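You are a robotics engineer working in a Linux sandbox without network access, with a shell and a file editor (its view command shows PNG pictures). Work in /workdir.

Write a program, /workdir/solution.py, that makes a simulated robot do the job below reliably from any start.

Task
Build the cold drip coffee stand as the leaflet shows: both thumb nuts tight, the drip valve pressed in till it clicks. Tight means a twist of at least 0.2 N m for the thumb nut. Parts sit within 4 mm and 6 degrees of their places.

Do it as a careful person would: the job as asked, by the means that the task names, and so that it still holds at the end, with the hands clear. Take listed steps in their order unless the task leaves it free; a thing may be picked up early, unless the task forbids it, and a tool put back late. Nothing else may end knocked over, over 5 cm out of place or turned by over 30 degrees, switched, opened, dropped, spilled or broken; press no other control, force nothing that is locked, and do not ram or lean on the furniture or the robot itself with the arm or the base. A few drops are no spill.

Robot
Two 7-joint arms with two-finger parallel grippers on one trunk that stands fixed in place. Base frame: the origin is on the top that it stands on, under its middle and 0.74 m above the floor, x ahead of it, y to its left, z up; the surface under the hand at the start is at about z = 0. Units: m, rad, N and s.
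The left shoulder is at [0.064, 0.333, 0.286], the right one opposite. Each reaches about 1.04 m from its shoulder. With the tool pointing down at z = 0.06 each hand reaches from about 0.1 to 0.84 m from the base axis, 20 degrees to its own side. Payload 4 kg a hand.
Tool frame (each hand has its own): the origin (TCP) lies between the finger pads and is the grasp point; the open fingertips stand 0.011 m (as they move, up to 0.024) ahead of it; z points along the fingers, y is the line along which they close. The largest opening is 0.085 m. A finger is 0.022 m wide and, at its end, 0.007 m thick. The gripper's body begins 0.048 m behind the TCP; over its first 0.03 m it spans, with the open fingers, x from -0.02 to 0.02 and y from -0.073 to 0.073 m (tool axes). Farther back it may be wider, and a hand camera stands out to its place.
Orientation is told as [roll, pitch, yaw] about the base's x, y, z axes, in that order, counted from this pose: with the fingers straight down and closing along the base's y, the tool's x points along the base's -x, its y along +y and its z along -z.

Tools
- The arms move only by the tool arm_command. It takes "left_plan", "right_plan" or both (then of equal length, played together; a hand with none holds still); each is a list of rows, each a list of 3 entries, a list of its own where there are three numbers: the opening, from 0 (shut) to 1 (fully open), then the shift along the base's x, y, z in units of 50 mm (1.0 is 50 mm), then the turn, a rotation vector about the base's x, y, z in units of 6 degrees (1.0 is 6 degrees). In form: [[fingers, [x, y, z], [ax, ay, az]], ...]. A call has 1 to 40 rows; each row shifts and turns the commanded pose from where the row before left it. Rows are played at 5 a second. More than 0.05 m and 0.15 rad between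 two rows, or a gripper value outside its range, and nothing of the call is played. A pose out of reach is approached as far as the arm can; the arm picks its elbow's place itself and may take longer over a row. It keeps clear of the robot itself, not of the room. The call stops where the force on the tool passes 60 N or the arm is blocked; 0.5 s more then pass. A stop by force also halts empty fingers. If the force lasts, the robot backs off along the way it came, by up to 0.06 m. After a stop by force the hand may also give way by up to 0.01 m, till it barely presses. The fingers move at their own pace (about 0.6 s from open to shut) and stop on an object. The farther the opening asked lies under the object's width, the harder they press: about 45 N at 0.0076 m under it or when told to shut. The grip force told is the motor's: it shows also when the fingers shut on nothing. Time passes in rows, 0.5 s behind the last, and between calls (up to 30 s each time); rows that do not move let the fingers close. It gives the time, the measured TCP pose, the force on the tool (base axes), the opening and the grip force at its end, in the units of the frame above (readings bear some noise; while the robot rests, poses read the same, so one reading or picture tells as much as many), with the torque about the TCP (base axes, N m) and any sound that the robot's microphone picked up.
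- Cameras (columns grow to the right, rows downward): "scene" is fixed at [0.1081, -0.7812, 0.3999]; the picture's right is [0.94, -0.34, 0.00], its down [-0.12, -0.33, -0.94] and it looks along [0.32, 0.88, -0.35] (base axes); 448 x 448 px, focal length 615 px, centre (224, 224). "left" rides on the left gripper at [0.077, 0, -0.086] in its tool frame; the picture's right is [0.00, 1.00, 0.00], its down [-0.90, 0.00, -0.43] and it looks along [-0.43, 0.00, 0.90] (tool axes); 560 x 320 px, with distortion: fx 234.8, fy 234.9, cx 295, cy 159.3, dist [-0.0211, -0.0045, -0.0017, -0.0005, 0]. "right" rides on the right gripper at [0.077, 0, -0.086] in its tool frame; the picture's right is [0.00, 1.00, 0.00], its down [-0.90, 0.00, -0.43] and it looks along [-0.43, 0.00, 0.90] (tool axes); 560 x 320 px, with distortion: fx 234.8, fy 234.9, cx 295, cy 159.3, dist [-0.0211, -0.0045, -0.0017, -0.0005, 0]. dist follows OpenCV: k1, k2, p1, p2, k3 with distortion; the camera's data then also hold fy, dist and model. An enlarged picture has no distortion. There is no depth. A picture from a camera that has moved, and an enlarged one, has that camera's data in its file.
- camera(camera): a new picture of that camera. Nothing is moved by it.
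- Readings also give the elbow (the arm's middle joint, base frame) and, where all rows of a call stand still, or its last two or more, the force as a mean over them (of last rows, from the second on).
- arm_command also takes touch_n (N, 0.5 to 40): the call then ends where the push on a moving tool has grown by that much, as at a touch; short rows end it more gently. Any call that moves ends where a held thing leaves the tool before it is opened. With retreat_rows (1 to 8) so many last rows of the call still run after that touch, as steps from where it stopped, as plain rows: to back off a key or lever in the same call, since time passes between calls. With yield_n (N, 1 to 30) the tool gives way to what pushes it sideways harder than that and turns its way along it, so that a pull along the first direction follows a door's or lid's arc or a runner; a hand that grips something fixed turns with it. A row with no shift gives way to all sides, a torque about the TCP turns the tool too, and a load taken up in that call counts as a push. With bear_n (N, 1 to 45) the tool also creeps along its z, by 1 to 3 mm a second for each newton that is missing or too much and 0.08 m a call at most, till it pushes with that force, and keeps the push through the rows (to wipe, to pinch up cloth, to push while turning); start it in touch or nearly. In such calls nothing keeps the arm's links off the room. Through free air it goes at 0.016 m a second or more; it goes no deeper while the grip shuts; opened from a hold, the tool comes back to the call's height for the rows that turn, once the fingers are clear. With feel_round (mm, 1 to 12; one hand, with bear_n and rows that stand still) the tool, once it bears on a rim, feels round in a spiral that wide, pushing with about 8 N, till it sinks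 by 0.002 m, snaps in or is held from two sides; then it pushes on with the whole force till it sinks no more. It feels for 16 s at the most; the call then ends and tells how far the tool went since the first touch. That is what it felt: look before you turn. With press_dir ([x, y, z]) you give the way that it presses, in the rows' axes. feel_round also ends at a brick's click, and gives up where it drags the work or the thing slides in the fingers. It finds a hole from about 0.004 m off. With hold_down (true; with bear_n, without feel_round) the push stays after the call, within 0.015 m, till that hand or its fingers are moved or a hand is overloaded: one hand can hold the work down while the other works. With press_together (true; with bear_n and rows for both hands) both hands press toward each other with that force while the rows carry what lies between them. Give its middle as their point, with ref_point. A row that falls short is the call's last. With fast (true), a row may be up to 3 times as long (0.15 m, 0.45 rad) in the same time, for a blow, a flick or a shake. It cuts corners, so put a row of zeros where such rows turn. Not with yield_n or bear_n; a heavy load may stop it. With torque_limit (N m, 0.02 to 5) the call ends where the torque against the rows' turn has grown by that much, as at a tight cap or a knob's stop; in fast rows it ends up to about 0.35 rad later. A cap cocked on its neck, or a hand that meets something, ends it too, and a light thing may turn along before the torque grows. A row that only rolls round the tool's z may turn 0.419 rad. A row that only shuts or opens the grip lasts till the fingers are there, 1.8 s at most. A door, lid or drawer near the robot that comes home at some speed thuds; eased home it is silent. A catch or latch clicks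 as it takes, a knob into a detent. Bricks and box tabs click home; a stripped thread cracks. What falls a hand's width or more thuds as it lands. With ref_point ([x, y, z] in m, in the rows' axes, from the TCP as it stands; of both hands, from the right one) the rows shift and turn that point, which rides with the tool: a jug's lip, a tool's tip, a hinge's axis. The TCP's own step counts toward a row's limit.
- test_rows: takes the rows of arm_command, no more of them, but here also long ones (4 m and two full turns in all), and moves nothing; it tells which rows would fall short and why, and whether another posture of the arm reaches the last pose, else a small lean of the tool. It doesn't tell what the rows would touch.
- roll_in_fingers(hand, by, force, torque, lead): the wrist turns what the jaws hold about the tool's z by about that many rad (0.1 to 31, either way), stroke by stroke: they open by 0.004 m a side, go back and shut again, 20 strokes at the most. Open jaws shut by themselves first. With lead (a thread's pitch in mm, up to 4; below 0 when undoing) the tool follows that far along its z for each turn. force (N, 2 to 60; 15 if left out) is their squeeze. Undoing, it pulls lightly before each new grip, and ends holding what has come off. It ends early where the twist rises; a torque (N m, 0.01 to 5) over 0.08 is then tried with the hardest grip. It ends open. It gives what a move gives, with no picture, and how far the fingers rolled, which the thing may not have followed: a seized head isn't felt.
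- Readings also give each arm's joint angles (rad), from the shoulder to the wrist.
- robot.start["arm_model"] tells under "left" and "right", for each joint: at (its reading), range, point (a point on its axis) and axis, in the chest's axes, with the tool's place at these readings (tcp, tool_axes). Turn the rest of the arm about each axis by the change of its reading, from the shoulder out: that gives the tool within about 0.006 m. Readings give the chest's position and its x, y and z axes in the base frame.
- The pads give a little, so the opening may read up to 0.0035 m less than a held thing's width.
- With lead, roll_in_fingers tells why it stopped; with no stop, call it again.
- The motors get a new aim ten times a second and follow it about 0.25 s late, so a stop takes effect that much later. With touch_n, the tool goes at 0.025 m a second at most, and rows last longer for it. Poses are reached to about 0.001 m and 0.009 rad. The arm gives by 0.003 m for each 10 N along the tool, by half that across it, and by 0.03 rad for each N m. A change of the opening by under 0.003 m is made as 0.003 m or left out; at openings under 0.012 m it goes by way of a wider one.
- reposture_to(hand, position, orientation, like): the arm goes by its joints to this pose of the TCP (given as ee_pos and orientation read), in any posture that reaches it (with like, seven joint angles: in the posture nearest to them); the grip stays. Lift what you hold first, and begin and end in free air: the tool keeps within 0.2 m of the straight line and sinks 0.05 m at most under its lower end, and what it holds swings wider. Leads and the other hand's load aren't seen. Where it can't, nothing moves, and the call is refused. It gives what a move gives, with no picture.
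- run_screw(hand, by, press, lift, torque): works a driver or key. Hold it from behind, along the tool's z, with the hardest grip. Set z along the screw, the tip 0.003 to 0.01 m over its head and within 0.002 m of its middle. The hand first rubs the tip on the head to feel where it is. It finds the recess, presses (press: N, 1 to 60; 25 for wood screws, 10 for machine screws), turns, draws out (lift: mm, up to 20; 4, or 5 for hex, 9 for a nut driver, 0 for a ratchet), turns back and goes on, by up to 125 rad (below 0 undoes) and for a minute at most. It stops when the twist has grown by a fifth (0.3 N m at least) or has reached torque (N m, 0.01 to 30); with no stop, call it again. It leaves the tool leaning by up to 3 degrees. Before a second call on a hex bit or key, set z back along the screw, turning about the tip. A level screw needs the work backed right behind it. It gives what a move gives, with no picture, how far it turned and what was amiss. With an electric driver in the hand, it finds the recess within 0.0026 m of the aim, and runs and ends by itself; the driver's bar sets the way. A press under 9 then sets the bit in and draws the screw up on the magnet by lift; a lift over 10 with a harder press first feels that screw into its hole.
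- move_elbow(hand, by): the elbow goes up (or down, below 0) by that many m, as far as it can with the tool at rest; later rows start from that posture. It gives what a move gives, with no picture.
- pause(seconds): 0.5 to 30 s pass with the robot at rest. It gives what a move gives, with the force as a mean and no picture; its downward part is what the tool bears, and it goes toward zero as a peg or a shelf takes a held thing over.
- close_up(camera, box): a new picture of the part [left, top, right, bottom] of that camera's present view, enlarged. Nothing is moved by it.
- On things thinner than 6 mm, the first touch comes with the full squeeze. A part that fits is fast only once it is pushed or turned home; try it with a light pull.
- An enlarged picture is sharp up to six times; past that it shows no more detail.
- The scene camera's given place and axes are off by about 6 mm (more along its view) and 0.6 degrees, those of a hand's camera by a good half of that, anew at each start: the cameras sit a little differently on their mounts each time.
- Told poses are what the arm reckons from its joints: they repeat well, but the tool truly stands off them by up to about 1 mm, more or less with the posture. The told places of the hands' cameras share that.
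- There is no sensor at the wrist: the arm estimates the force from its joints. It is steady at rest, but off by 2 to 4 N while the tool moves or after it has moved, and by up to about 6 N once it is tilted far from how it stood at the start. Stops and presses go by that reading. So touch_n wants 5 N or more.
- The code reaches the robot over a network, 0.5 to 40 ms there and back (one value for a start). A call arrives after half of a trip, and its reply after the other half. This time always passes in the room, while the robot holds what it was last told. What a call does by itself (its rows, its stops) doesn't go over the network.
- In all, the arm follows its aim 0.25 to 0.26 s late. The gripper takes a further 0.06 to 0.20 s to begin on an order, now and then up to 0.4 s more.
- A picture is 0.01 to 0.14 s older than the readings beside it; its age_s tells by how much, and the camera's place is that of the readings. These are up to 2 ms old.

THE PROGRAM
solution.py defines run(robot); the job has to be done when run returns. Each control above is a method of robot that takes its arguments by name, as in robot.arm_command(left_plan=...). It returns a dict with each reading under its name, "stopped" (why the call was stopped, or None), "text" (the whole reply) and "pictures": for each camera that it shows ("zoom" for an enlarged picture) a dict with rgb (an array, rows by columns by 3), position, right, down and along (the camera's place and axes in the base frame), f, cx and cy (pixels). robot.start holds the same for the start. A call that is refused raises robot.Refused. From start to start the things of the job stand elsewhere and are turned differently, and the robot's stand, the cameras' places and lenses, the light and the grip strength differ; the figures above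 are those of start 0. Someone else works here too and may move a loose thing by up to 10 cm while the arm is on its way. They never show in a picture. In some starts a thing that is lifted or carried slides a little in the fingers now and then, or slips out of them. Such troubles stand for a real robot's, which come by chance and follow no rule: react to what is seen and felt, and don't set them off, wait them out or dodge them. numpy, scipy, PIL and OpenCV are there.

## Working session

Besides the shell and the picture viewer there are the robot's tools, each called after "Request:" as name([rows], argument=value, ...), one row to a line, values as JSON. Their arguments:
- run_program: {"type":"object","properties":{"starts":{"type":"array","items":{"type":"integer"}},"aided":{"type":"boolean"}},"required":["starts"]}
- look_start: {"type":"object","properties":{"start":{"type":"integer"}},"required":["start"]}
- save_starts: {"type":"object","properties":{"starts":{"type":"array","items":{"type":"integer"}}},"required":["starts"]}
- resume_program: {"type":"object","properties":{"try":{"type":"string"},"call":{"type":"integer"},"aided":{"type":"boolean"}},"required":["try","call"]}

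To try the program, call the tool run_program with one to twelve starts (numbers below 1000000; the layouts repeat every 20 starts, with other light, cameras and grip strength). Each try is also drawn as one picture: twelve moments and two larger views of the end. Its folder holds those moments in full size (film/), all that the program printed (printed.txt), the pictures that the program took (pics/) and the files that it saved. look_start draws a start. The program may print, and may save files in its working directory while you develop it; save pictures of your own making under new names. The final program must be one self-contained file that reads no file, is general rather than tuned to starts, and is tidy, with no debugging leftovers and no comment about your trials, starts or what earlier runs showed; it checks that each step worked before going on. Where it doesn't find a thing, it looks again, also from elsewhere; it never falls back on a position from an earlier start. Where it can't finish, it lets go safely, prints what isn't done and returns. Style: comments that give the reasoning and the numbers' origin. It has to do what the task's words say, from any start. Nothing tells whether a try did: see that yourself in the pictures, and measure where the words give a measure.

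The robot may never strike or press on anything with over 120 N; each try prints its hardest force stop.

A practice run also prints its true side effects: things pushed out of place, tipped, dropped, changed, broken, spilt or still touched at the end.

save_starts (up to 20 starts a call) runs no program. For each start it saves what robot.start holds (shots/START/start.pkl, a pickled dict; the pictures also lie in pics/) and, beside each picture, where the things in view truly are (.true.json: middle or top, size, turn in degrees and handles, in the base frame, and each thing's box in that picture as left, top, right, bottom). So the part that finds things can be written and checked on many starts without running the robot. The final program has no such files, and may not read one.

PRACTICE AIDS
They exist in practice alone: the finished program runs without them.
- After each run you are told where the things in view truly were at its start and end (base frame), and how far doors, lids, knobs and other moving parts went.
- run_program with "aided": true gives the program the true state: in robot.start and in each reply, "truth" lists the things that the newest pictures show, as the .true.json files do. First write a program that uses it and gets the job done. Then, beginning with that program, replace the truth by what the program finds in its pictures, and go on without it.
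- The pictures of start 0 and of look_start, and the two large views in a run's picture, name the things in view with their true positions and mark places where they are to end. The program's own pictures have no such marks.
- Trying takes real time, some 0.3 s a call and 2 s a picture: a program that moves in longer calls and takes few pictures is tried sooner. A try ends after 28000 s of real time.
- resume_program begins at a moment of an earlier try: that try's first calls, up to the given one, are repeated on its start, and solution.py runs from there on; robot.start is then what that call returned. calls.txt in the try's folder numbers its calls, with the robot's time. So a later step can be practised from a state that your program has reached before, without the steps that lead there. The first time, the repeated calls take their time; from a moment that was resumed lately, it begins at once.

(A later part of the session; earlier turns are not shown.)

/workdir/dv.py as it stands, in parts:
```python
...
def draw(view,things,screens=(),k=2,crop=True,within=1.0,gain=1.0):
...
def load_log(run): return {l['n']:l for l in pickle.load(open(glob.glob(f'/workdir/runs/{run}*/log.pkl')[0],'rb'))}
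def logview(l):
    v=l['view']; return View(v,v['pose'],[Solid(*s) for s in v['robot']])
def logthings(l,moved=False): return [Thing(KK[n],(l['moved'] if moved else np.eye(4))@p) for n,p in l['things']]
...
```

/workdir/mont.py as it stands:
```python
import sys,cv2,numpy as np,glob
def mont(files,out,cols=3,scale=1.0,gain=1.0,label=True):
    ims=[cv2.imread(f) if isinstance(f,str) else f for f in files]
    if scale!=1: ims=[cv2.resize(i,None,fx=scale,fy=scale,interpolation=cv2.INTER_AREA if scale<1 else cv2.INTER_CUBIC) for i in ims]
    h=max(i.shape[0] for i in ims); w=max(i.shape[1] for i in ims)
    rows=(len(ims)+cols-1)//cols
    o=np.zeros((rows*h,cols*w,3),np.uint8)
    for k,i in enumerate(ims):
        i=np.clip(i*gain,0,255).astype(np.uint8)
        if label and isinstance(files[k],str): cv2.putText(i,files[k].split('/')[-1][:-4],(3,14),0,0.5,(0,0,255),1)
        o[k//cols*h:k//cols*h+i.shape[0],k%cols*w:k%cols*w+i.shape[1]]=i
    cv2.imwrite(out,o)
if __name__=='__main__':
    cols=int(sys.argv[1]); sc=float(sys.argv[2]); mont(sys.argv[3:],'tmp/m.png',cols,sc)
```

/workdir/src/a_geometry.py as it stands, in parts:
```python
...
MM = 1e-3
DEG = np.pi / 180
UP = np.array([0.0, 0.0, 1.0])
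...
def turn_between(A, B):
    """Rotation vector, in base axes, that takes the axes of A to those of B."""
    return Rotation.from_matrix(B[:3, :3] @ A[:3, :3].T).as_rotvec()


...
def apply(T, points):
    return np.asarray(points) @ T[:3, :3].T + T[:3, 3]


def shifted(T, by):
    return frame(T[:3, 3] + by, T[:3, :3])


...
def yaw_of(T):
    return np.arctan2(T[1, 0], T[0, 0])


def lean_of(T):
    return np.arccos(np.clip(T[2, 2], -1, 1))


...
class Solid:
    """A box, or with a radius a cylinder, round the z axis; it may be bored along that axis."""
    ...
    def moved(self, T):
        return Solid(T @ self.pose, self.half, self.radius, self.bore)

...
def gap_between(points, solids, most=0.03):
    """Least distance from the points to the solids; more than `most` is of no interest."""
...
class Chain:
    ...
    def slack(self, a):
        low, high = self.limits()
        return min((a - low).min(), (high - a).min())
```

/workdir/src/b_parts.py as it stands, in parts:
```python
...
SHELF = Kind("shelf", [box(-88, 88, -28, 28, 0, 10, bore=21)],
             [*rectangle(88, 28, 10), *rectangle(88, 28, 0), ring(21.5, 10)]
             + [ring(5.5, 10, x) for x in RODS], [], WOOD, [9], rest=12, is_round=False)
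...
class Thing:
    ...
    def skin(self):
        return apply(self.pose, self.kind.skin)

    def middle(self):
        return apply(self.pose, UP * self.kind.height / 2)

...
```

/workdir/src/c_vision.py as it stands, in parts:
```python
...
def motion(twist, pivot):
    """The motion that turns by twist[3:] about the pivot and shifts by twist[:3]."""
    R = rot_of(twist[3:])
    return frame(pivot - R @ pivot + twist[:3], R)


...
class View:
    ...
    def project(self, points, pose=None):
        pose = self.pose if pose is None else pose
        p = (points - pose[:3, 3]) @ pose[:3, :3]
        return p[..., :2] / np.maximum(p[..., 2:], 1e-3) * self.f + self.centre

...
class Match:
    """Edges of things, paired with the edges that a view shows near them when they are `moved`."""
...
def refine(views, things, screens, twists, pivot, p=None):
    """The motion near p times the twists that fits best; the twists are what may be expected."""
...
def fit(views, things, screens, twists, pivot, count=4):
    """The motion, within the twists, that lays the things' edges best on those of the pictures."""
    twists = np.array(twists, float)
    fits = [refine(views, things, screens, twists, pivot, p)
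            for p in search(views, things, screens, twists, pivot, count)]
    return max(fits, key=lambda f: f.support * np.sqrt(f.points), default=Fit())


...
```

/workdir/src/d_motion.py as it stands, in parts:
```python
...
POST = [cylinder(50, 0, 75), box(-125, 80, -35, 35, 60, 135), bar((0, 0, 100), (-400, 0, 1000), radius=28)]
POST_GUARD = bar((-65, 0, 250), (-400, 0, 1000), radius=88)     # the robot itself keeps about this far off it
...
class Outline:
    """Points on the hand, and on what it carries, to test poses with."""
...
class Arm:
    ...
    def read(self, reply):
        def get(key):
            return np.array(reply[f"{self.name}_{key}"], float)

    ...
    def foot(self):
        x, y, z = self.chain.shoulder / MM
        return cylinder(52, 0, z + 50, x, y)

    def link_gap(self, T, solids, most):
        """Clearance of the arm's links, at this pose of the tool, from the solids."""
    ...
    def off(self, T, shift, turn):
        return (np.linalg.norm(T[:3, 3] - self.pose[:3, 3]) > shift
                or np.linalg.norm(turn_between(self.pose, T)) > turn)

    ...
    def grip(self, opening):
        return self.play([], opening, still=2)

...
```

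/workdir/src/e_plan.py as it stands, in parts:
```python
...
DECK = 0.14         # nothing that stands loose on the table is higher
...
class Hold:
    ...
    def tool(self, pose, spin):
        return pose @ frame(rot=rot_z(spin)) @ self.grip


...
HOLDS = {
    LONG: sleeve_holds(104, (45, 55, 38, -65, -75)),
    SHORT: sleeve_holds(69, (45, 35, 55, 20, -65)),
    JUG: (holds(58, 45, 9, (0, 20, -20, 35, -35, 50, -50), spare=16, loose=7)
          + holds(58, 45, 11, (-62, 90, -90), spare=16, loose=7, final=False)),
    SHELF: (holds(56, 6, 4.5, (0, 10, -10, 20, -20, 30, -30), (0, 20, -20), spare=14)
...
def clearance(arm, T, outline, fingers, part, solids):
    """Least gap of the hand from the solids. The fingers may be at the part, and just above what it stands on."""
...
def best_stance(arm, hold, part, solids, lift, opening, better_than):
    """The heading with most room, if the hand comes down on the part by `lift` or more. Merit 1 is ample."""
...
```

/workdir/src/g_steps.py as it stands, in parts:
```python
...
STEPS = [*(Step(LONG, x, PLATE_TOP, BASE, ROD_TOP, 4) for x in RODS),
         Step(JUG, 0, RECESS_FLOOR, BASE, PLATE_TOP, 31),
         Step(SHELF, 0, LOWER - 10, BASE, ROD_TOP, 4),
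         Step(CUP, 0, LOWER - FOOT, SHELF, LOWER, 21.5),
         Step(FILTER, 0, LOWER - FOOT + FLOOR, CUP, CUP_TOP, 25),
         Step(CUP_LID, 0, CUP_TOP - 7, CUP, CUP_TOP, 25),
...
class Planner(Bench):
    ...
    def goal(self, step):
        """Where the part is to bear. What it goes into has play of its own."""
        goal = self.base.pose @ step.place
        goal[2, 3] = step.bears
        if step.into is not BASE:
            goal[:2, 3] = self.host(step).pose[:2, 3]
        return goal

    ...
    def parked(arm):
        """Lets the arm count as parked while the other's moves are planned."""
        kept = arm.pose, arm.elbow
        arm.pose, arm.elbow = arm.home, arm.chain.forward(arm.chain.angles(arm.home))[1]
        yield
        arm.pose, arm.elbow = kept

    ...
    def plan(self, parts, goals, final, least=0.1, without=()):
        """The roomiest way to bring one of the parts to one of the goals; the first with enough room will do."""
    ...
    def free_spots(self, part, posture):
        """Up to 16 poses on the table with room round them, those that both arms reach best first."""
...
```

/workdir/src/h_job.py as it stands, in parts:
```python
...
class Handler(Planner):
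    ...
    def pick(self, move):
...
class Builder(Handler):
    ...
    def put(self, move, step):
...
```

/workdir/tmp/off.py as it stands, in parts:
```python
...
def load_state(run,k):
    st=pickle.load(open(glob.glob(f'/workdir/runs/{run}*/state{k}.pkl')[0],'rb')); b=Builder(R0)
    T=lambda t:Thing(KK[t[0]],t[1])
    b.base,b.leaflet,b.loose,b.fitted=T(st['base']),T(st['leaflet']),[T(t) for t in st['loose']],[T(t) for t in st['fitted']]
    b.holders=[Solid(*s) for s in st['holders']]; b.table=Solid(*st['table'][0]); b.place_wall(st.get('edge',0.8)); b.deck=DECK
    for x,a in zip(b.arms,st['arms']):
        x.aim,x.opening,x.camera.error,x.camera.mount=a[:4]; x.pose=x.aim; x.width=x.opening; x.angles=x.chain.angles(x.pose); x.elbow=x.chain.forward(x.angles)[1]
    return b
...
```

View /workdir/runs/033_start85/film.png

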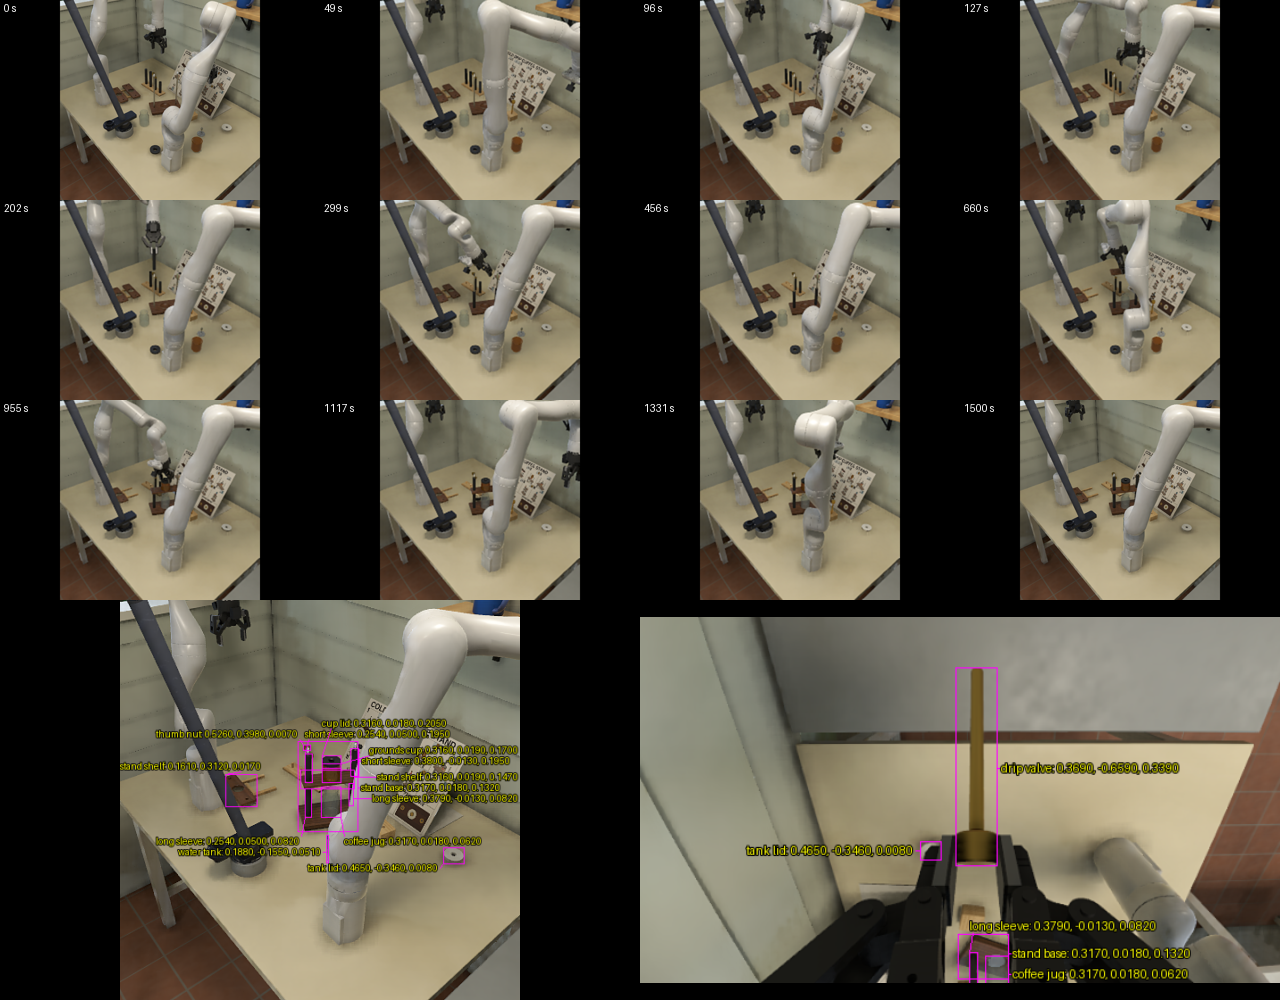

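```bash
cd /workdir; grep -v "posture\|elbow\|repost\|settle\|there\|detect" runs/033_start85/notes.txt | sed -n '/state 9 /,$p' | cut -c1-170 | head -40; cat > tmp/t_sh.py <<'EOF'
exec(open('/workdir/tmp/off.py').read())
b=load_state('033_start85',9); part=[t for t in b.loose if t.kind is SHELF][0]; print(part.pose[:3,3],yaw_of(part.pose)/DEG,[a.chain.shoulder for a in b.arms])
solids=b.solids(part)
for hold in HOLDS[SHELF]:
  for arm in b.arms:
    with b.parked(arm.other):
      for spin in (0,np.pi):
        T=hold.tool(part.pose,spin); o=Outline(hold.opening); fingers=np.vstack([o.fingers,Outline(hold.width).fingers])
        rise=max(0.04,DECK+5*MM-apply(T,o.points)[:,2].min()); way=[shifted(T,UP*z) for z in np.linspace(0,rise,4)]
        sl=min(arm.slack(w) for w in way)
        if sl<=0: continue
        P=[apply(w,o.points) for w in way]
        g=dict(foot=min(gap_between(p,[b.arms[0].foot()]) for p in P),guard=min(gap_between(p,[POST_GUARD]+POST) for p in P),other=min(gap_between(p,arm.other.solids()) for p in P),
          things=min(gap_between(apply(w,o.body),solids) for w in way),lroom=min(arm.link_gap(w,arm.room,0.03) for w in way),lother=min(arm.link_gap(w,arm.other.solids(),0.03) for w in way),lthings=min(arm.link_gap(w,solids,0.03) for w in way),
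          all=min(clearance(arm,w,o,fingers,part,solids) for w in way))
        if min(g.values())>-0.012: print(arm.name,round(np.arctan2(hold.grip[0,2],-hold.grip[2,2])/DEG),(T[:3,3]/MM).round(),T[:3,2].round(2),f'{sl:.2f}',{k:round(v/MM) for k,v in g.items()})
EOF
python3 tmp/t_sh.py
```

```text
== state 9 at call 582
[582] STEP drip valve False right 50.00 0.83
  #152 locate drip valve: sup 0.71 n 107 shift [-0.92  0.41  0.  ] turn [0. 0. 0.] 
  lower 39.90 False [  0.12  -0.65 -40.7 ] [ 1.6  1.2 -1.4]
  #153 locate drip valve: sup 0.64 n 101 shift [-0.09  0.03  0.  ] turn [0. 0. 0.] 
  grip 21.60 [ 1.3  1.  -1.2]
  #154 held drip valve: sup 0.76 n 80 shift [-0.06  0.1  -0.29] turn [-0.   -0.01  0.  ] 
  #155 held drip valve: sup 0.89 n 82 shift [-0.5   0.14 10.25] turn [-0.   -8.42 -0.01] 
  SLID drip valve 10.71
  lower 151.09 True [   0.79   -0.73 -145.31] [-0.3 -1.  -0.9]
  lower 5.69 True [ 0.49 -0.63  0.  ] [-1.5  0.7 -2.1]
  #156 held drip valve: sup 0.88 n 82 shift [-0.12  0.   -0.14] turn [-0.   -0.03 -0.  ] 
[602] trouble the drip valve does not come to rest on the table
  follow 0.74 985 [-2.2   0.06]
[615] trouble no hand finds room to fit the shelf
  follow 0.75 985 [-0.12  0.1 ]
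[625] trouble no hand finds room to fit the shelf
  follow 0.75 984 [ 0.05 -0.14]
[635] trouble no hand finds room to fit the shelf
  follow 0.75 983 [-0.16 -0.11]
[645] trouble no hand finds room to fit the shelf
  follow 0.75 978 [ 0.17 -0.12]
[655] trouble no hand finds room to fit the shelf
  follow 0.75 985 [-0.11  0.17]
[665] trouble no hand finds room to fit the shelf
  follow 0.75 979 [ 0.12 -0.02]
[675] trouble no hand finds room to fit the shelf
Traceback (most recent call last):
  File "solution.py", line 2240, in run
    b.do(STEPS[k]); print(k,end=' ')
    ~~~~^^^^^^^^^^
  File "solution.py", line 2145, in do
    part = self.persist(self.place, step)
  File "solution.py", line 2132, in persist
    return work(*args)
  File "solution.py", line 2052, in place
    move = self.next_move(step)
  File "solution.py", line 1723, in next_move
    raise Trouble(f"no hand finds room to fit the {step.kind.name}")
<run_path>.Trouble: no hand finds room to fit the shelf
[0.159 0.313 0.012] 82.01836805603331 [array([0.06 , 0.33 , 0.286]), array([ 0.06 , -0.33 ,  0.286])]
right -20 [156. 288.  33.] [ 0.05  0.34 -0.94] 0.20 {'foot': -10, 'guard': 30, 'other': -10, 'things': 30, 'lroom': 30, 'lother': 30, 'lthings': 30, 'all': -10}
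right -20 [152. 262.  37.] [ 0.05  0.34 -0.94] 0.15 {'foot': 10, 'guard': 30, 'other': 1, 'things': 30, 'lroom': 30, 'lother': 30, 'lthings': 30, 'all': 1}
right -20 [149. 237.  37.] [ 0.05  0.34 -0.94] 0.09 {'foot': 25, 'guard': 30, 'other': 18, 'things': 30, 'lroom': 30, 'lother': 30, 'lthings': 30, 'all': 18}
left 35 [151. 255.  37.] [ 0.08  0.57 -0.82] 0.05 {'foot': 20, 'guard': 30, 'other': 30, 'things': 30, 'lroom': 30, 'lother': 30, 'lthings': 30, 'all': 20}
left 35 [167. 370.  37.] [-0.08 -0.57 -0.82] 0.03 {'foot': 15, 'guard': 30, 'other': 30, 'things': 30, 'lroom': 30, 'lother': 30, 'lthings': 30, 'all': 15}
left 35 [148. 231.  37.] [ 0.08  0.57 -0.82] 0.13 {'foot': 30, 'guard': 30, 'other': 30, 'things': 30, 'lroom': 30, 'lother': 30, 'lthings': 30, 'all': 30}
left 35 [171. 395.  37.] [-0.08 -0.57 -0.82] 0.11 {'foot': 30, 'guard': 30, 'other': 30, 'things': 30, 'lroom': 30, 'lother': 30, 'lthings': 30, 'all': 30}
```

```bash
cd /workdir; cat > tmp/t_sh2.py <<'EOF'
exec(open('/workdir/tmp/off.py').read())
b=load_state('033_start85',9); part=[t for t in b.loose if t.kind is SHELF][0]
solids=b.solids(part); goal=b.goal(STEPS[9])
D=lambda m: m and (m.arm.name,round(np.arctan2(m.hold.grip[0,2],-m.hold.grip[2,2])/DEG),round(m.hold.grip[0,3]/MM),round(m.pick.merit,2),round(m.put.merit,2))
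for hold in HOLDS[SHELF]:
  for arm in b.arms:
    with b.parked(arm.other):
        s=best_stance(arm,hold,part,solids,0.04,hold.opening,0.05)
        if s: print('pick',arm.name,round(np.arctan2(hold.grip[0,2],-hold.grip[2,2])/DEG),round(hold.grip[0,3]/MM),s.merit)
        if hold.final:
          s=best_stance(arm,hold,Thing(SHELF,goal),solids,0.05,hold.release,0.05)
          if s: print('put',arm.name,round(np.arctan2(hold.grip[0,2],-hold.grip[2,2])/DEG),round(hold.grip[0,3]/MM),round(s.merit,2))
for spot in b.free_spots(part,SHELF.postures[0]):
    print(spot[:2,3],round(yaw_of(spot)/DEG),D(b.plan([Thing(SHELF,spot)],[goal],True,0.1,[part])),D(b.plan([part],[spot],False,0.1)))
for t in b.things(): print(t.kind.name,t.pose[:3,3])
EOF
python3 tmp/t_sh2.py
```

```text
put left 0 0 1.0
put right 0 0 1.0
put left 0 -20 1.0
put right 0 -20 1.0
put left 0 20 1.0
put right 0 20 1.0
put left 10 -3 1.0
put right 10 -3 1.0
put left 10 -23 1.0
put right 10 -23 1.0
put left 10 17 1.0
put right 10 17 1.0
put left -10 3 1.0
put right -10 3 1.0
put left -10 23 1.0
put right -10 23 1.0
put left -10 -17 1.0
put right -10 -17 1.0
put left 20 -5 1.0
put right 20 -5 1.0
put left 20 -25 1.0
put right 20 -25 1.0
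put left 20 15 1.0
put right 20 15 1.0
put left -20 5 1.0
put right -20 5 1.0
put left -20 25 1.0
put right -20 25 1.0
put left -20 -15 1.0
put right -20 -15 1.0
put left 30 -8 1.0
put right 30 -8 1.0
put left 30 -28 1.0
put right 30 -28 1.0
put left 30 12 1.0
put right 30 12 1.0
put left -30 8 1.0
put right -30 8 1.0
put left -30 28 1.0
put right -30 28 1.0
put left -30 -12 1.0
put right -30 -12 1.0
pick right -20 52 0.07632111555631119
pick right -20 77 0.46355638524492965
pick left 35 -58 0.25779653790451107
pick left 35 -83 0.6269442765890632
[ 0.28 -0.32] 0 None None
[ 0.28 -0.32] 90 None ('right', -20, 77, np.float64(0.46), np.float64(0.81))
[ 0.28 -0.32] 45 None ('right', -20, 77, np.float64(0.46), np.float64(0.65))
[ 0.28 -0.32] 135 None ('right', -20, 77, np.float64(0.46), np.float64(0.75))
[ 0.2  -0.34] 0 None None
[ 0.2  -0.34] 90 None None
[ 0.2  -0.34] 45 None ('right', -20, 77, np.float64(0.46), np.float64(0.14))
[ 0.2  -0.34] 135 None None
base [0.317 0.019 0.   ]
leaflet [ 0.468 -0.03   0.   ]
long sleeve [0.254 0.051 0.022]
long sleeve [ 0.38  -0.013  0.022]
jug [0.318 0.018 0.016]
shelf [0.317 0.019 0.142]
grounds cup [0.317 0.019 0.136]
filter [0.316 0.019 0.156]
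cup lid [0.316 0.019 0.197]
short sleeve [0.255 0.05  0.152]
short sleeve [ 0.38  -0.012  0.152]
shelf [0.159 0.313 0.012]
water tank [ 0.189 -0.155  0.   ]
thumb nut [0.496 0.34  0.   ]
thumb nut [0.525 0.398 0.   ]
drip valve [ 0.384 -0.149  0.005]
tank lid [ 0.466 -0.346  0.   ]
```

```bash
cd /workdir; cat > tmp/t_x.py <<'EOF'
exec(open('/workdir/tmp/off.py').read())
L=load_log('033_start85')
for n in (154,155,156):
    l=L[n]; th=logthings(l,True)[0]; t=[x for x in l['truth']['last'] if x['name']=='drip valve'][0]
    print(n,th.middle()/MM,lean_of(th.pose)/DEG,th.skin()[:,2].min()/MM,t,l['tool'][:3,3]/MM,l['tool'][:3,2],apply(l['tool'],Outline(0.0216).points)[:,2].min()/MM)
EOF
python3 tmp/t_x.py; python3 mont.py 3 0.6 runs/033_start85/v15[456].jpg
```

```text
154 [ 383.318 -151.109  105.849] 0.23036398445615633 44.83425001152951 {'name': 'drip valve', 'centre': [0.382, -0.149, 0.106], 'size': [0.022, 0.022, 0.122], 'yaw': -101.0, 'tilt': 1, 'foot_top_z': [0.045, 0.168]} [ 391.6 -165.3  175.7] [-0.386  0.664 -0.64 ] 151.86082114363836
155 [ 360.246 -281.799  170.977] 78.20963287255053 154.77735918702732 {'name': 'drip valve', 'centre': [0.36, -0.28, 0.166], 'size': [0.022, 0.022, 0.122], 'yaw': 7.0, 'tilt': 83, 'foot_top_z': [0.143, 0.188]} [ 360.1 -348.4  190.4] [ 0.001  0.591 -0.807] 164.50748693307182
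156 [ 360.954 -280.477   17.236] 86.48651663443857 9.284413500367418 {'name': 'drip valve', 'centre': [0.361, -0.278, 0.012], 'size': [0.022, 0.022, 0.122], 'yaw': -2.0, 'tilt': 91, 'foot_top_z': [-0.005, 0.028]} [ 360.3 -349.3   27. ] [ 0.007  0.701 -0.713] 2.109196951067798
```

View /workdir/tmp/m.png

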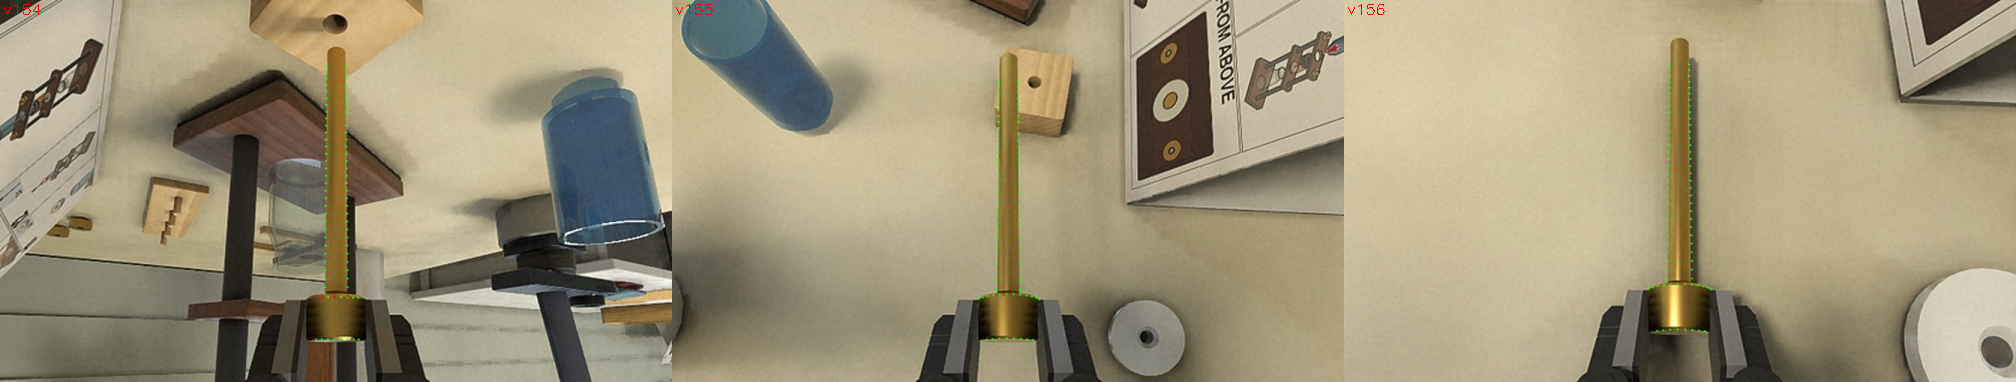

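```bash
cd /workdir; cat > tmp/t_x.py <<'EOF'
exec(open('/workdir/tmp/off.py').read())
names={'shelf':'stand shelf','jug':'coffee jug','filter':'steel filter'}
L=load_log(sys.argv[1])
for n in map(int,sys.argv[2:]):
    l=L[n]
    if 'moved' not in l: continue
    th=logthings(l,True)[0]; ts=[x for x in l['truth']['last'] if x['name']==names.get(th.kind.name,th.kind.name)]
    if not ts: continue
    t=min(ts,key=lambda x:np.linalg.norm(x['centre']-th.middle()))
    print(n,th.kind.name,((th.middle()-t['centre'])/MM).round(1),'lean',round(lean_of(th.pose)/DEG,1),'true',t['tilt'],t['foot_top_z'],'mine',th.skin()[:,2].min().round(4),th.skin()[:,2].max().round(4))
EOF
python3 tmp/t_x.py 033_start85 45 46 49 52 53 56 60 64 65 68;  grep -v "TEXT\|posture\|elbow\|repost\|settle\|there\|detect" runs/033_start97/notes.txt | sed -n '/state 8 /,/state 9 /p' | cut -c1-170 | head -70; grep -h "detect drip" runs/033*/notes.txt
```

```text
45 shelf [-0.1  0.2 -0.2] lean 0.1 true 0 [0.141, 0.151] mine 0.1407 0.1509
46 shelf [ 1.3 -0.2 -0.7] lean 3.9 true 4 [0.28, 0.302] mine 0.2792 0.3014
49 shelf [ 0.8 -0.  -1.3] lean 0.4 true 0 [0.286, 0.297] mine 0.2853 0.2962
52 shelf [-0.   0.1 -0.9] lean 0.4 true 0 [0.15, 0.16] mine 0.1489 0.1593
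53 shelf [ 0.5 -0.6 -0.7] lean 0.4 true 0 [0.28, 0.29] mine 0.2791 0.2896
56 shelf [ 0.9 -0.6 -1. ] lean 0.4 true 0 [0.15, 0.16] mine 0.1488 0.1593
60 shelf [ 0.8  0.1 -0.7] lean 0.1 true 0 [0.264, 0.274] mine 0.2631 0.2735
64 shelf [ 0.1  0.1 -0.5] lean 0.7 true 1 [0.149, 0.16] mine 0.1475 0.1594
65 shelf [ 0.3 -0.1 -0.2] lean 0.4 true 0 [0.279, 0.29] mine 0.2783 0.2893
68 shelf [ 0.1 -0.5 -0.5] lean 4.1 true 4 [0.142, 0.165] mine 0.141 0.1639
== state 8 at call 380
[380] STEP short sleeve True left 45.00 1.00
  #104 locate short sleeve: sup 0.86 n 78 shift [ 1.   -0.71  0.  ] turn [0. 0. 0.] 
  lower 83.23 False [ -0.5    0.03 -83.52] [0.2 1.1 0.2]
  #105 locate short sleeve: sup 0.69 n 98 shift [0.64 0.25 0.  ] turn [0. 0. 0.] 
  grip 17.50 [0.4 1.3 0.4]
  #106 held short sleeve: sup 0.92 n 69 shift [  0.2   -0.08 -14.01] turn [ 0.   -5.86  0.05] 
  SLID short sleeve 16.34
  #107 held short sleeve: sup 0.90 n 68 shift [ 0.25 -0.37 -0.26] turn [-0.   -0.14 -0.  ] 
  #108 locate base+: sup 0.72 n 60 shift [0.7  0.02 0.24] turn [-0.    0.   -0.02] 
  #109 locate base: sup 0.76 n 58 shift [0.19 0.09 0.18] turn [-0.01  0.01 -0.  ] 
  #110 held short sleeve: sup 0.89 n 69 shift [ 0.26 -0.3  -0.36] turn [ 0.   -0.15 -0.  ] 
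  #111 locate base: sup 0.73 n 62 shift [-0.12 -0.45 -0.01] turn [0.01 0.   0.  ] 
  lower 10.33 False [ -0.84  -0.67 -10.37] [0.3 0.4 1.5]
  lower 101.66 True [  0.06  -1.47 -39.53] [ 1.2 -1.7 -2.5]
  lower 62.16 True [ 0.16 -2.47 -0.5 ] [ 0.5 -1.6  0.1]
  #113 held short sleeve: sup 0.91 n 70 shift [ 0.08 -0.14 -0.24] turn [-0.   -0.09 -0.  ] 
  seat 65.69 [ 1.86 -2.35]
  RETRY short sleeve 65.69
  #114 held short sleeve: sup 0.90 n 69 shift [ 0.17 -0.26 -0.33] turn [-0.   -0.08  0.  ] 
  #115 locate base: sup 0.71 n 60 shift [-2.67  2.8   0.  ] turn [0. 0. 0.] 
  lower 10.30 False [ -0.89  -0.09 -10.62] [ 0.5  0.  -0.3]
  lower 101.44 True [ -0.29  -1.19 -32.53] [ 1.6 -2.3 -2.5]
  lower 69.24 True [-0.39 -1.69 -0.5 ] [ 0.4 -2.1  1.4]
  #117 held short sleeve: sup 0.92 n 70 shift [ 0.03 -0.21 -0.23] turn [-0.   -0.07 -0.  ] 
  seat 72.75 [ 0.7  -2.11]
  RETRY short sleeve 72.75
  #118 held short sleeve: sup 0.89 n 70 shift [ 0.16 -0.23 -0.32] turn [-0.   -0.07 -0.  ] 
  #119 locate base: sup 0.71 n 62 shift [-1.94  1.91  0.  ] turn [0. 0. 0.] 
  lower 9.89 False [ 1.07 -0.48 -6.52] [1.8 1.6 6.1]
  lower 105.52 True [ 1.17 -0.68  3.47] [ 2.1  1.7 -0.2]
  #121 held short sleeve: sup 0.92 n 70 shift [ 0.06 -0.29 -0.23] turn [-0.   -0.06  0.  ] 
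  seat 109.68 [ 0.74 -0.35]
  RETRY short sleeve 109.68
  #122 held short sleeve: sup 0.88 n 70 shift [ 0.1  -0.2  -0.27] turn [-0.   -0.07  0.  ] 
  #123 locate base: sup 0.71 n 52 shift [0.16 0.05 0.1 ] turn [0.02 0.   0.  ] 
  lower 9.65 False [ 0.3   0.52 -9.97] [1.1 1.3 0.8]
  lower 102.05 True [ -0.2   -0.58 -33.02] [ 1.2 -0.1 -5.2]
  lower 69.35 True [-0.2  -0.68 -1.2 ] [ 0.8 -1.5 -4.8]
  #125 held short sleeve: sup 0.91 n 70 shift [ 0.05 -0.22 -0.23] turn [-0.   -0.07 -0.  ] 
  seat 72.14 [ 0.51 -0.52]
  RETRY short sleeve 72.14
  #126 held short sleeve: sup 0.91 n 69 shift [ 0.26 -0.27 -0.29] turn [ 0.   -0.09  0.  ] 
  #127 locate base: sup 0.67 n 62 shift [-1.04  0.79 -0.15] turn [ 0.01  0.   -0.  ] 
  lower 10.30 False [ -0.78  -0.58 -11.5 ] [-1.3  0.7 -0.5]
  lower 100.54 False [   0.82   -1.68 -100.3 ] [-0.8 -3.9  2.3]
  lower 11.35 True [-0.48 -2.68 -6.75] [-1.4  0.5  1.2]
  lower 4.35 True [-1.18 -2.98 -0.2 ] [-1.3  1.1  1.1]
  seat -1.88 [-0.01 -2.22]
  #129 inspect stand+: sup 0.66 n 1698 shift [3.96 0.32 0.  ] turn [0.   0.   4.05] views 2
  #131 inspect short sleeve: sup 0.80 n 158 shift [ 0.07 -0.14 -0.16] turn [0. 0. 0.] views 2
== state 9 at call 457
  detect drip valve [(np.float64(0.46), [389.0, -109.0, 66.0]), (np.float64(0.13), [611.0, -191.0, 66.0])]
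  detect drip valve [(np.float64(0.5), [483.0, -117.0, 66.0]), (np.float64(0.14), [453.0, 514.0, 66.0])]
  detect drip valve [(np.float64(0.49), [462.0, -101.0, 66.0]), (np.float64(0.17), [549.0, -50.0, 66.0])]
  detect drip valve [(np.float64(0.48), [433.0, -30.0, 66.0]), (np.float64(0.2), [511.0, -75.0, 66.0])]
  detect drip valve [(np.float64(0.52), [496.0, 47.0, 66.0]), (np.float64(0.16), [569.0, -140.0, 66.0])]
  detect drip valve [(np.float64(0.48), [328.0, -156.0, 66.0]), (np.float64(0.18), [534.0, -124.0, 66.0])]
  detect drip valve [(np.float64(0.54), [491.0, -125.0, 66.0]), (np.float64(0.14), [598.0, -141.0, 66.0])]
  detect drip valve [(np.float64(0.62), [427.0, -240.0, 66.0]), (np.float32(0.0), [730.0, -232.0, 66.0])]
  detect drip valve [(np.float64(0.58), [405.0, -172.0, 66.0]), (np.float64(0.18), [579.0, -90.0, 66.0])]
  detect drip valve [(np.float64(0.52), [501.0, -48.0, 66.0]), (np.float64(0.14), [587.0, -70.0, 66.0])]
  detect drip valve [(np.float64(0.49), [384.0, -149.0, 66.0]), (np.float64(0.16), [475.0, -181.0, 66.0])]
  detect drip valve [(np.float64(0.49), [375.0, -156.0, 66.0]), (np.float64(0.1), [376.0, 505.0, 66.0])]
```

```bash
cd /workdir; python3 tmp/t_x.py 033_start97 105 106 107 110 113 114 117 118 121 122 125 126;  python3 mont.py 3 0.6 runs/033_start97/v1{05,06,10,12,13,25}.jpg
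```

```text
105 short sleeve [-0.3  1.9 -0.5] lean 0.0 true 0 [0.01, 0.095] mine 0.01 0.095
106 short sleeve [ 1.3  3.4 -1.2] lean 5.8 true 8 [0.079, 0.167] mine 0.0786 0.1651
107 short sleeve [-4.  -3.2 -2. ] lean 5.8 true 9 [0.291, 0.378] mine 0.2897 0.3762
110 short sleeve [-4.1 -2.8 -2.7] lean 0.1 true 3 [0.292, 0.379] mine 0.2908 0.3758
113 short sleeve [-4.2 -2.6 -1.8] lean 0.9 true 3 [0.219, 0.305] mine 0.2175 0.3028
114 short sleeve [-4.3 -3.  -1.9] lean 0.5 true 3 [0.28, 0.367] mine 0.2786 0.3637
117 short sleeve [-4.2 -2.4 -1.8] lean 0.7 true 3 [0.226, 0.312] mine 0.2246 0.3099
118 short sleeve [-3.9 -2.7 -2.5] lean 0.3 true 3 [0.281, 0.367] mine 0.279 0.364
121 short sleeve [-3.7 -3.2 -1.8] lean 0.3 true 3 [0.263, 0.349] mine 0.2616 0.3467
122 short sleeve [-4.5 -3.1 -1.7] lean 0.4 true 3 [0.28, 0.366] mine 0.2787 0.3638
125 short sleeve [-3.8 -2.4 -2.4] lean 0.4 true 3 [0.226, 0.312] mine 0.2241 0.3092
126 short sleeve [-4.9 -2.9 -2.7] lean 0.1 true 3 [0.281, 0.368] mine 0.2798 0.3648
```

View /workdir/tmp/m.png

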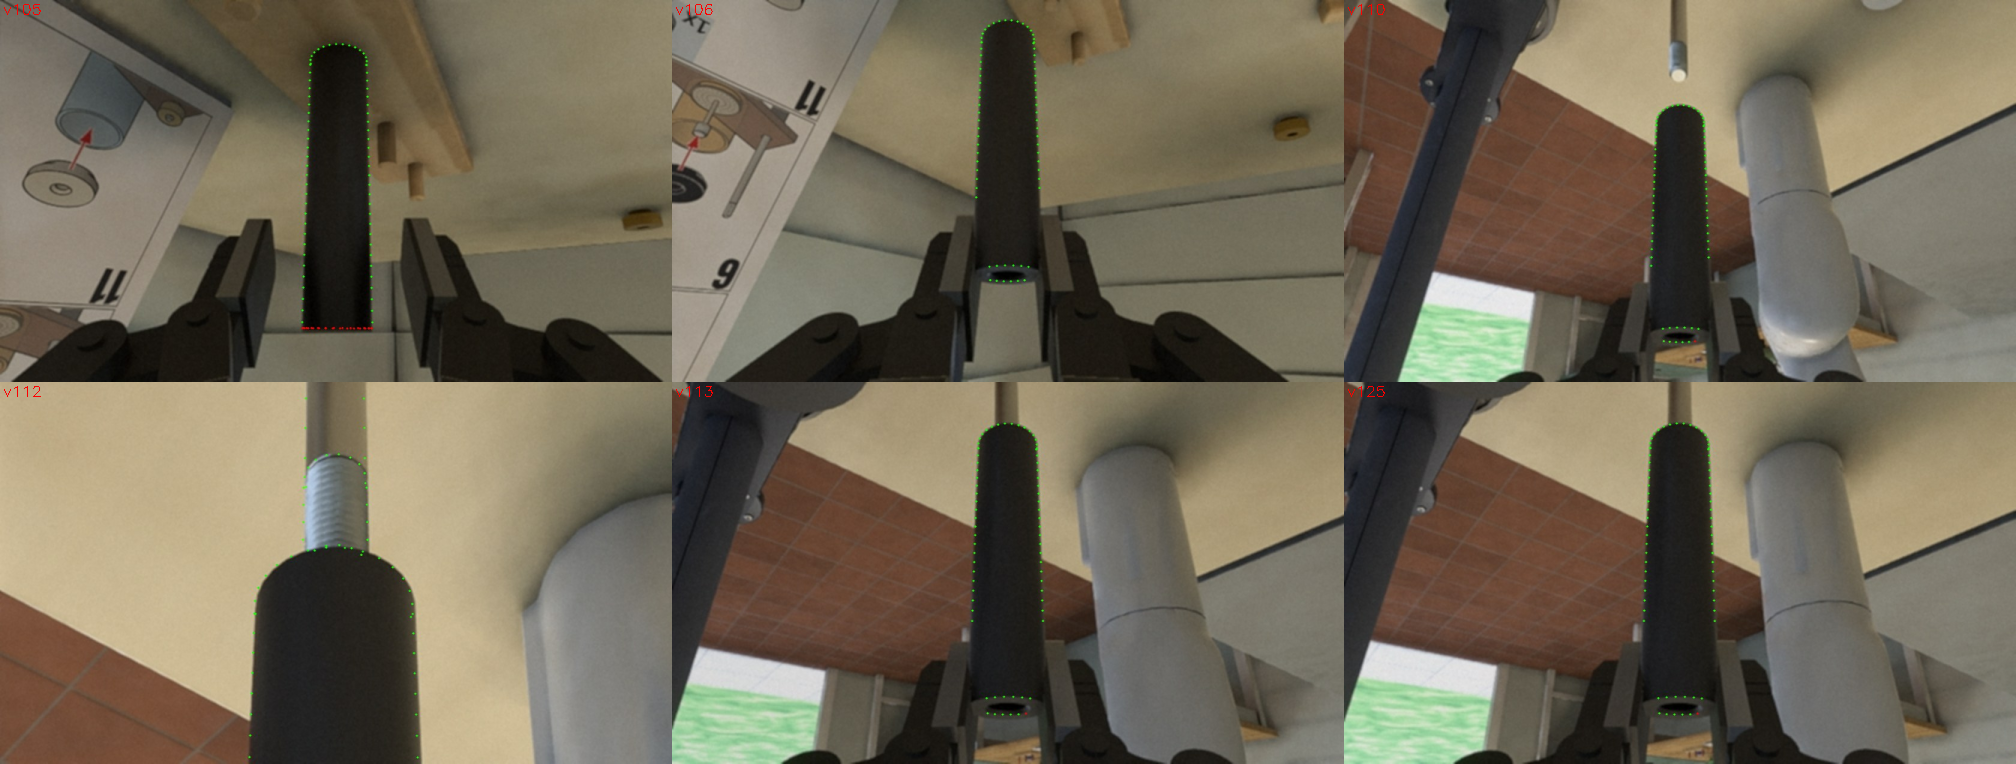

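```bash
cd /workdir; cat > tmp/t_loose.py <<'EOF'
exec(open('/workdir/tmp/off.py').read())
import re
names={'shelf':'stand shelf','jug':'coffee jug','filter':'steel filter'}
res=collections.defaultdict(list)
for d in sorted(glob.glob('/workdir/runs/03[013]_*')):
    run=os.path.basename(d)
    if not os.path.exists(d+'/log.pkl'): continue
    txt=open(d+'/notes.txt').read(); L=load_log(run)
    held=[int(n) for n in re.findall(r'#(\d+) held',txt)]; slid=[int(n) for n in re.findall(r'#(\d+) held[^\n]*\n  SLID',txt)]
    seen=set()
    for n in held:
        l=L[n]; th=logthings(l,True)[0]; T=l['tool']; v=logview(l); scr=[Solid(*s) for s in l['screens']]
        if n not in slid and (th.kind in seen): continue
        seen.add(th.kind)
        if 'last' not in l['truth']: continue
        ts=[x for x in l['truth']['last'] if x['name']==names.get(th.kind.name,th.kind.name)]
        if not ts: continue
        t=min(ts,key=lambda x:np.linalg.norm(x['centre']-th.middle()))
        y=T[:3,1]; none=np.zeros(3); A=np.cross(y,UP)
        ways=np.array([np.r_[UP*MM,none],np.r_[A*MM,none],np.r_[y*MM,none],np.r_[none,y*DEG]])
        f=refine([v],[th],scr,ways*np.c_[[3,3,0.4,3]],apply(T,(0,0,0.012))); th2=Thing(th.kind,f.moved@th.pose)
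        ch=np.r_[(apply(f.moved,T[:3,3])-T[:3,3])@np.c_[UP,A]/MM,turn_between(th.pose,th2.pose)@y/DEG]
        if n in slid: print(run,n,th.kind.name,'true',t['tilt'],'mine %.1f loose %.1f'%(lean_of(th.pose)/DEG,lean_of(th2.pose)/DEG),'err',((th.middle()-t['centre'])@np.c_[UP,A]/MM).round(1),((th2.middle()-t['centre'])@np.c_[UP,A]/MM).round(1),'sup %.2f'%f.support,flush=True)
        else: res[th.kind.name].append(ch)
for k,r in res.items(): print(k,len(r),'mean',np.mean(r,0).round(1),'sd',np.std(r,0).round(1),'max',np.abs(r).max(0).round(1))
EOF
python3 tmp/t_loose.py
```

```text
031_start52 30 jug true 0 mine 0.8 loose 0.3 err [-4.4 -1.1] [-3.4 -0.4] sup 0.43
031_start52 35 jug true 0 mine 0.3 loose 0.7 err [-0.9 -0.7] [-0.2 -0.2] sup 0.51
033_start70 123 shelf true 1 mine 0.5 loose 0.5 err [-0.6  0.2] [-0.6  0.2] sup 0.84
033_start72 172 water tank true 1 mine 0.8 loose 0.8 err [-0.4 -0.2] [-0.5 -0.1] sup 0.73
033_start79 4 long sleeve true 3 mine 0.9 loose 1.3 err [0.1 2.2] [0.  2.6] sup 0.94
033_start79 135 shelf true 2 mine 2.3 loose 2.3 err [-0.8  1.1] [-0.9  1.3] sup 0.73
033_start85 46 shelf true 4 mine 3.9 loose 3.8 err [-0.7  1.2] [-0.9  1.4] sup 0.76
033_start85 68 shelf true 4 mine 4.1 loose 4.0 err [-0.5  0.3] [-0.5  0.3] sup 0.76
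033_start85 155 drip valve true 83 mine 78.2 loose 77.7 err [5.  1.8] [4.9 2. ] sup 0.89
033_start97 106 short sleeve true 8 mine 5.8 loose 5.3 err [-1.2  3.6] [-1.4  4.1] sup 0.91
long sleeve 28 mean [0.  0.1 0. ] sd [0.1 1.3 0.7] max [0.2 2.5 1.3]
jug 24 mean [ 0.1  0.1 -0.1] sd [0.3 0.2 0.3] max [0.9 0.6 0.7]
shelf 24 mean [-0.2  0.1 -0.1] sd [0.2 0.3 0.3] max [1.  1.3 1.1]
grounds cup 24 mean [ 0. -0. -0.] sd [0.1 0.1 0.1] max [0.1 0.1 0.2]
filter 24 mean [-0.   0.1  0.1] sd [0.3 0.2 0.2] max [0.7 0.6 0.5]
cup lid 24 mean [-0.   0.   0.1] sd [0.1 0.1 0.1] max [0.3 0.3 0.3]
short sleeve 24 mean [0.  0.4 0.3] sd [0.  0.7 0.5] max [0.1 1.7 1.3]
thumb nut 22 mean [ 0.2 -0.2 -0. ] sd [0.2 0.2 0.1] max [0.7 0.6 0.3]
water tank 22 mean [ 0. -0. -0.] sd [0.1 0.1 0. ] max [0.2 0.2 0.1]
tank lid 22 mean [ 0.1 -0.   0.1] sd [0.1 0.1 0.2] max [0.3 0.3 0.5]
drip valve 22 mean [ 0.4 -0.1  1.3] sd [0.9 0.9 2. ] max [2.  2.8 4.6]
```

```bash
cd /workdir; cat > tmp/t_prof.py <<'EOF'
exec(open('/workdir/tmp/off.py').read())
ims=[]
for run,n in (('033_start97',110),('033_start97',106),('033_start79',4)):
    l=load_log(run)[n]; th=logthings(l,True)[0]; T=l['tool']; v=logview(l); scr=[Solid(*s) for s in l['screens']]
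    y=T[:3,1]; none=np.zeros(3); A=np.cross(y,UP); ways=np.array([np.r_[UP*MM,none],np.r_[A*MM,none],np.r_[y*MM,none],np.r_[none,A*DEG*0.2]])
    for a in (-6,-4.5,-3,-1.5,0,1.5,3):
        low=th.pose[:3,3]; t2=Thing(th.kind,motion(np.r_[none,y*a*DEG],low)@th.pose)
        f=fit([v],[t2],scr,ways*np.c_[[6,8,0.4,1]],t2.middle()); t2.pose=f.moved@t2.pose
        m=Match(v,[t2],scr,1*MM); r=((v.project(m.points)-m.found)*m.normals).sum(1)
        top=apply(t2.pose,UP*th.kind.height)-apply(th.pose,UP*th.kind.height)
        print(run,n,a,'lean %.1f'%(lean_of(t2.pose)/DEG),'sup %.2f rms %.2f'%(f.support,np.sqrt(np.average(r*r,weights=m.clear))),'top moved',(top@np.c_[UP,A]/MM).round(1),'low',((t2.pose-th.pose)[:3,3]@np.c_[UP,A]/MM).round(1))
        if n==110 and a in (-3,0,3): cv2.imwrite(f'tmp/q{len(ims)}.png',draw(v,[t2],scr,k=4,gain=1.8)); ims.append(1)
EOF
python3 tmp/t_prof.py; python3 mont.py 3 1 tmp/q[0-2].png
```

```text
033_start97 110 -6 lean 6.0 sup 0.81 rms 0.74 top moved [-4.1 -4.8] low [-3.6  4.1]
033_start97 110 -4.5 lean 4.5 sup 0.87 rms 1.02 top moved [ 2.7 -8.6] low [ 2.9 -1.9]
033_start97 110 -3 lean 3.0 sup 0.81 rms 0.57 top moved [-3.  -1.4] low [-2.9  3.1]
033_start97 110 -1.5 lean 1.5 sup 0.88 rms 0.64 top moved [ 0.7 -2.5] low [ 0.7 -0.3]
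033_start97 110 0 lean 0.2 sup 0.91 rms 0.94 top moved [ 1.6 -0.7] low [ 1.6 -0.7]
033_start97 110 1.5 lean 1.5 sup 0.89 rms 0.45 top moved [-1.1  3.1] low [-1.1  0.8]
033_start97 110 3 lean 3.0 sup 0.88 rms 0.73 top moved [0.  3.9] low [ 0.2 -0.5]
033_start97 106 -6 lean 11.8 sup 0.82 rms 0.55 top moved [-3.5 -5.5] low [-2.2  3.3]
033_start97 106 -4.5 lean 10.3 sup 0.80 rms 1.22 top moved [ 0.9 -7.8] low [ 1.8 -1.1]
033_start97 106 -3 lean 8.8 sup 0.92 rms 0.65 top moved [ 1.  -5.5] low [ 1.6 -1. ]
033_start97 106 -1.5 lean 7.3 sup 0.93 rms 0.40 top moved [ 0.8 -3. ] low [ 1.  -0.8]
033_start97 106 0 lean 5.8 sup 0.91 rms 0.50 top moved [-0.1  0.1] low [-0.1  0.1]
033_start97 106 1.5 lean 4.3 sup 0.91 rms 0.74 top moved [0.9 1.2] low [ 0.8 -1. ]
033_start97 106 3 lean 2.8 sup 0.91 rms 0.52 top moved [0.8 3.5] low [ 0.5 -0.9]
033_start79 4 -6 lean 6.9 sup 0.71 rms 1.23 top moved [ -1.2 -10.7] low [-0.4  1.8]
033_start79 4 -4.5 lean 5.4 sup 0.79 rms 1.24 top moved [-0.9 -7.7] low [-0.4  1.7]
033_start79 4 -3 lean 3.9 sup 0.93 rms 0.74 top moved [-0.4 -4.9] low [-0.2  1.4]
033_start79 4 -1.5 lean 2.4 sup 0.94 rms 0.51 top moved [-0.2 -2.1] low [-0.1  1.1]
033_start79 4 0 lean 0.9 sup 0.94 rms 0.45 top moved [-0.1  0.9] low [-0.1  0.9]
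033_start79 4 1.5 lean 0.6 sup 0.94 rms 0.40 top moved [-0.4  4. ] low [-0.4  0.8]
033_start79 4 3 lean 2.1 sup 0.94 rms 0.44 top moved [-0.5  6.9] low [-0.4  0.7]
```

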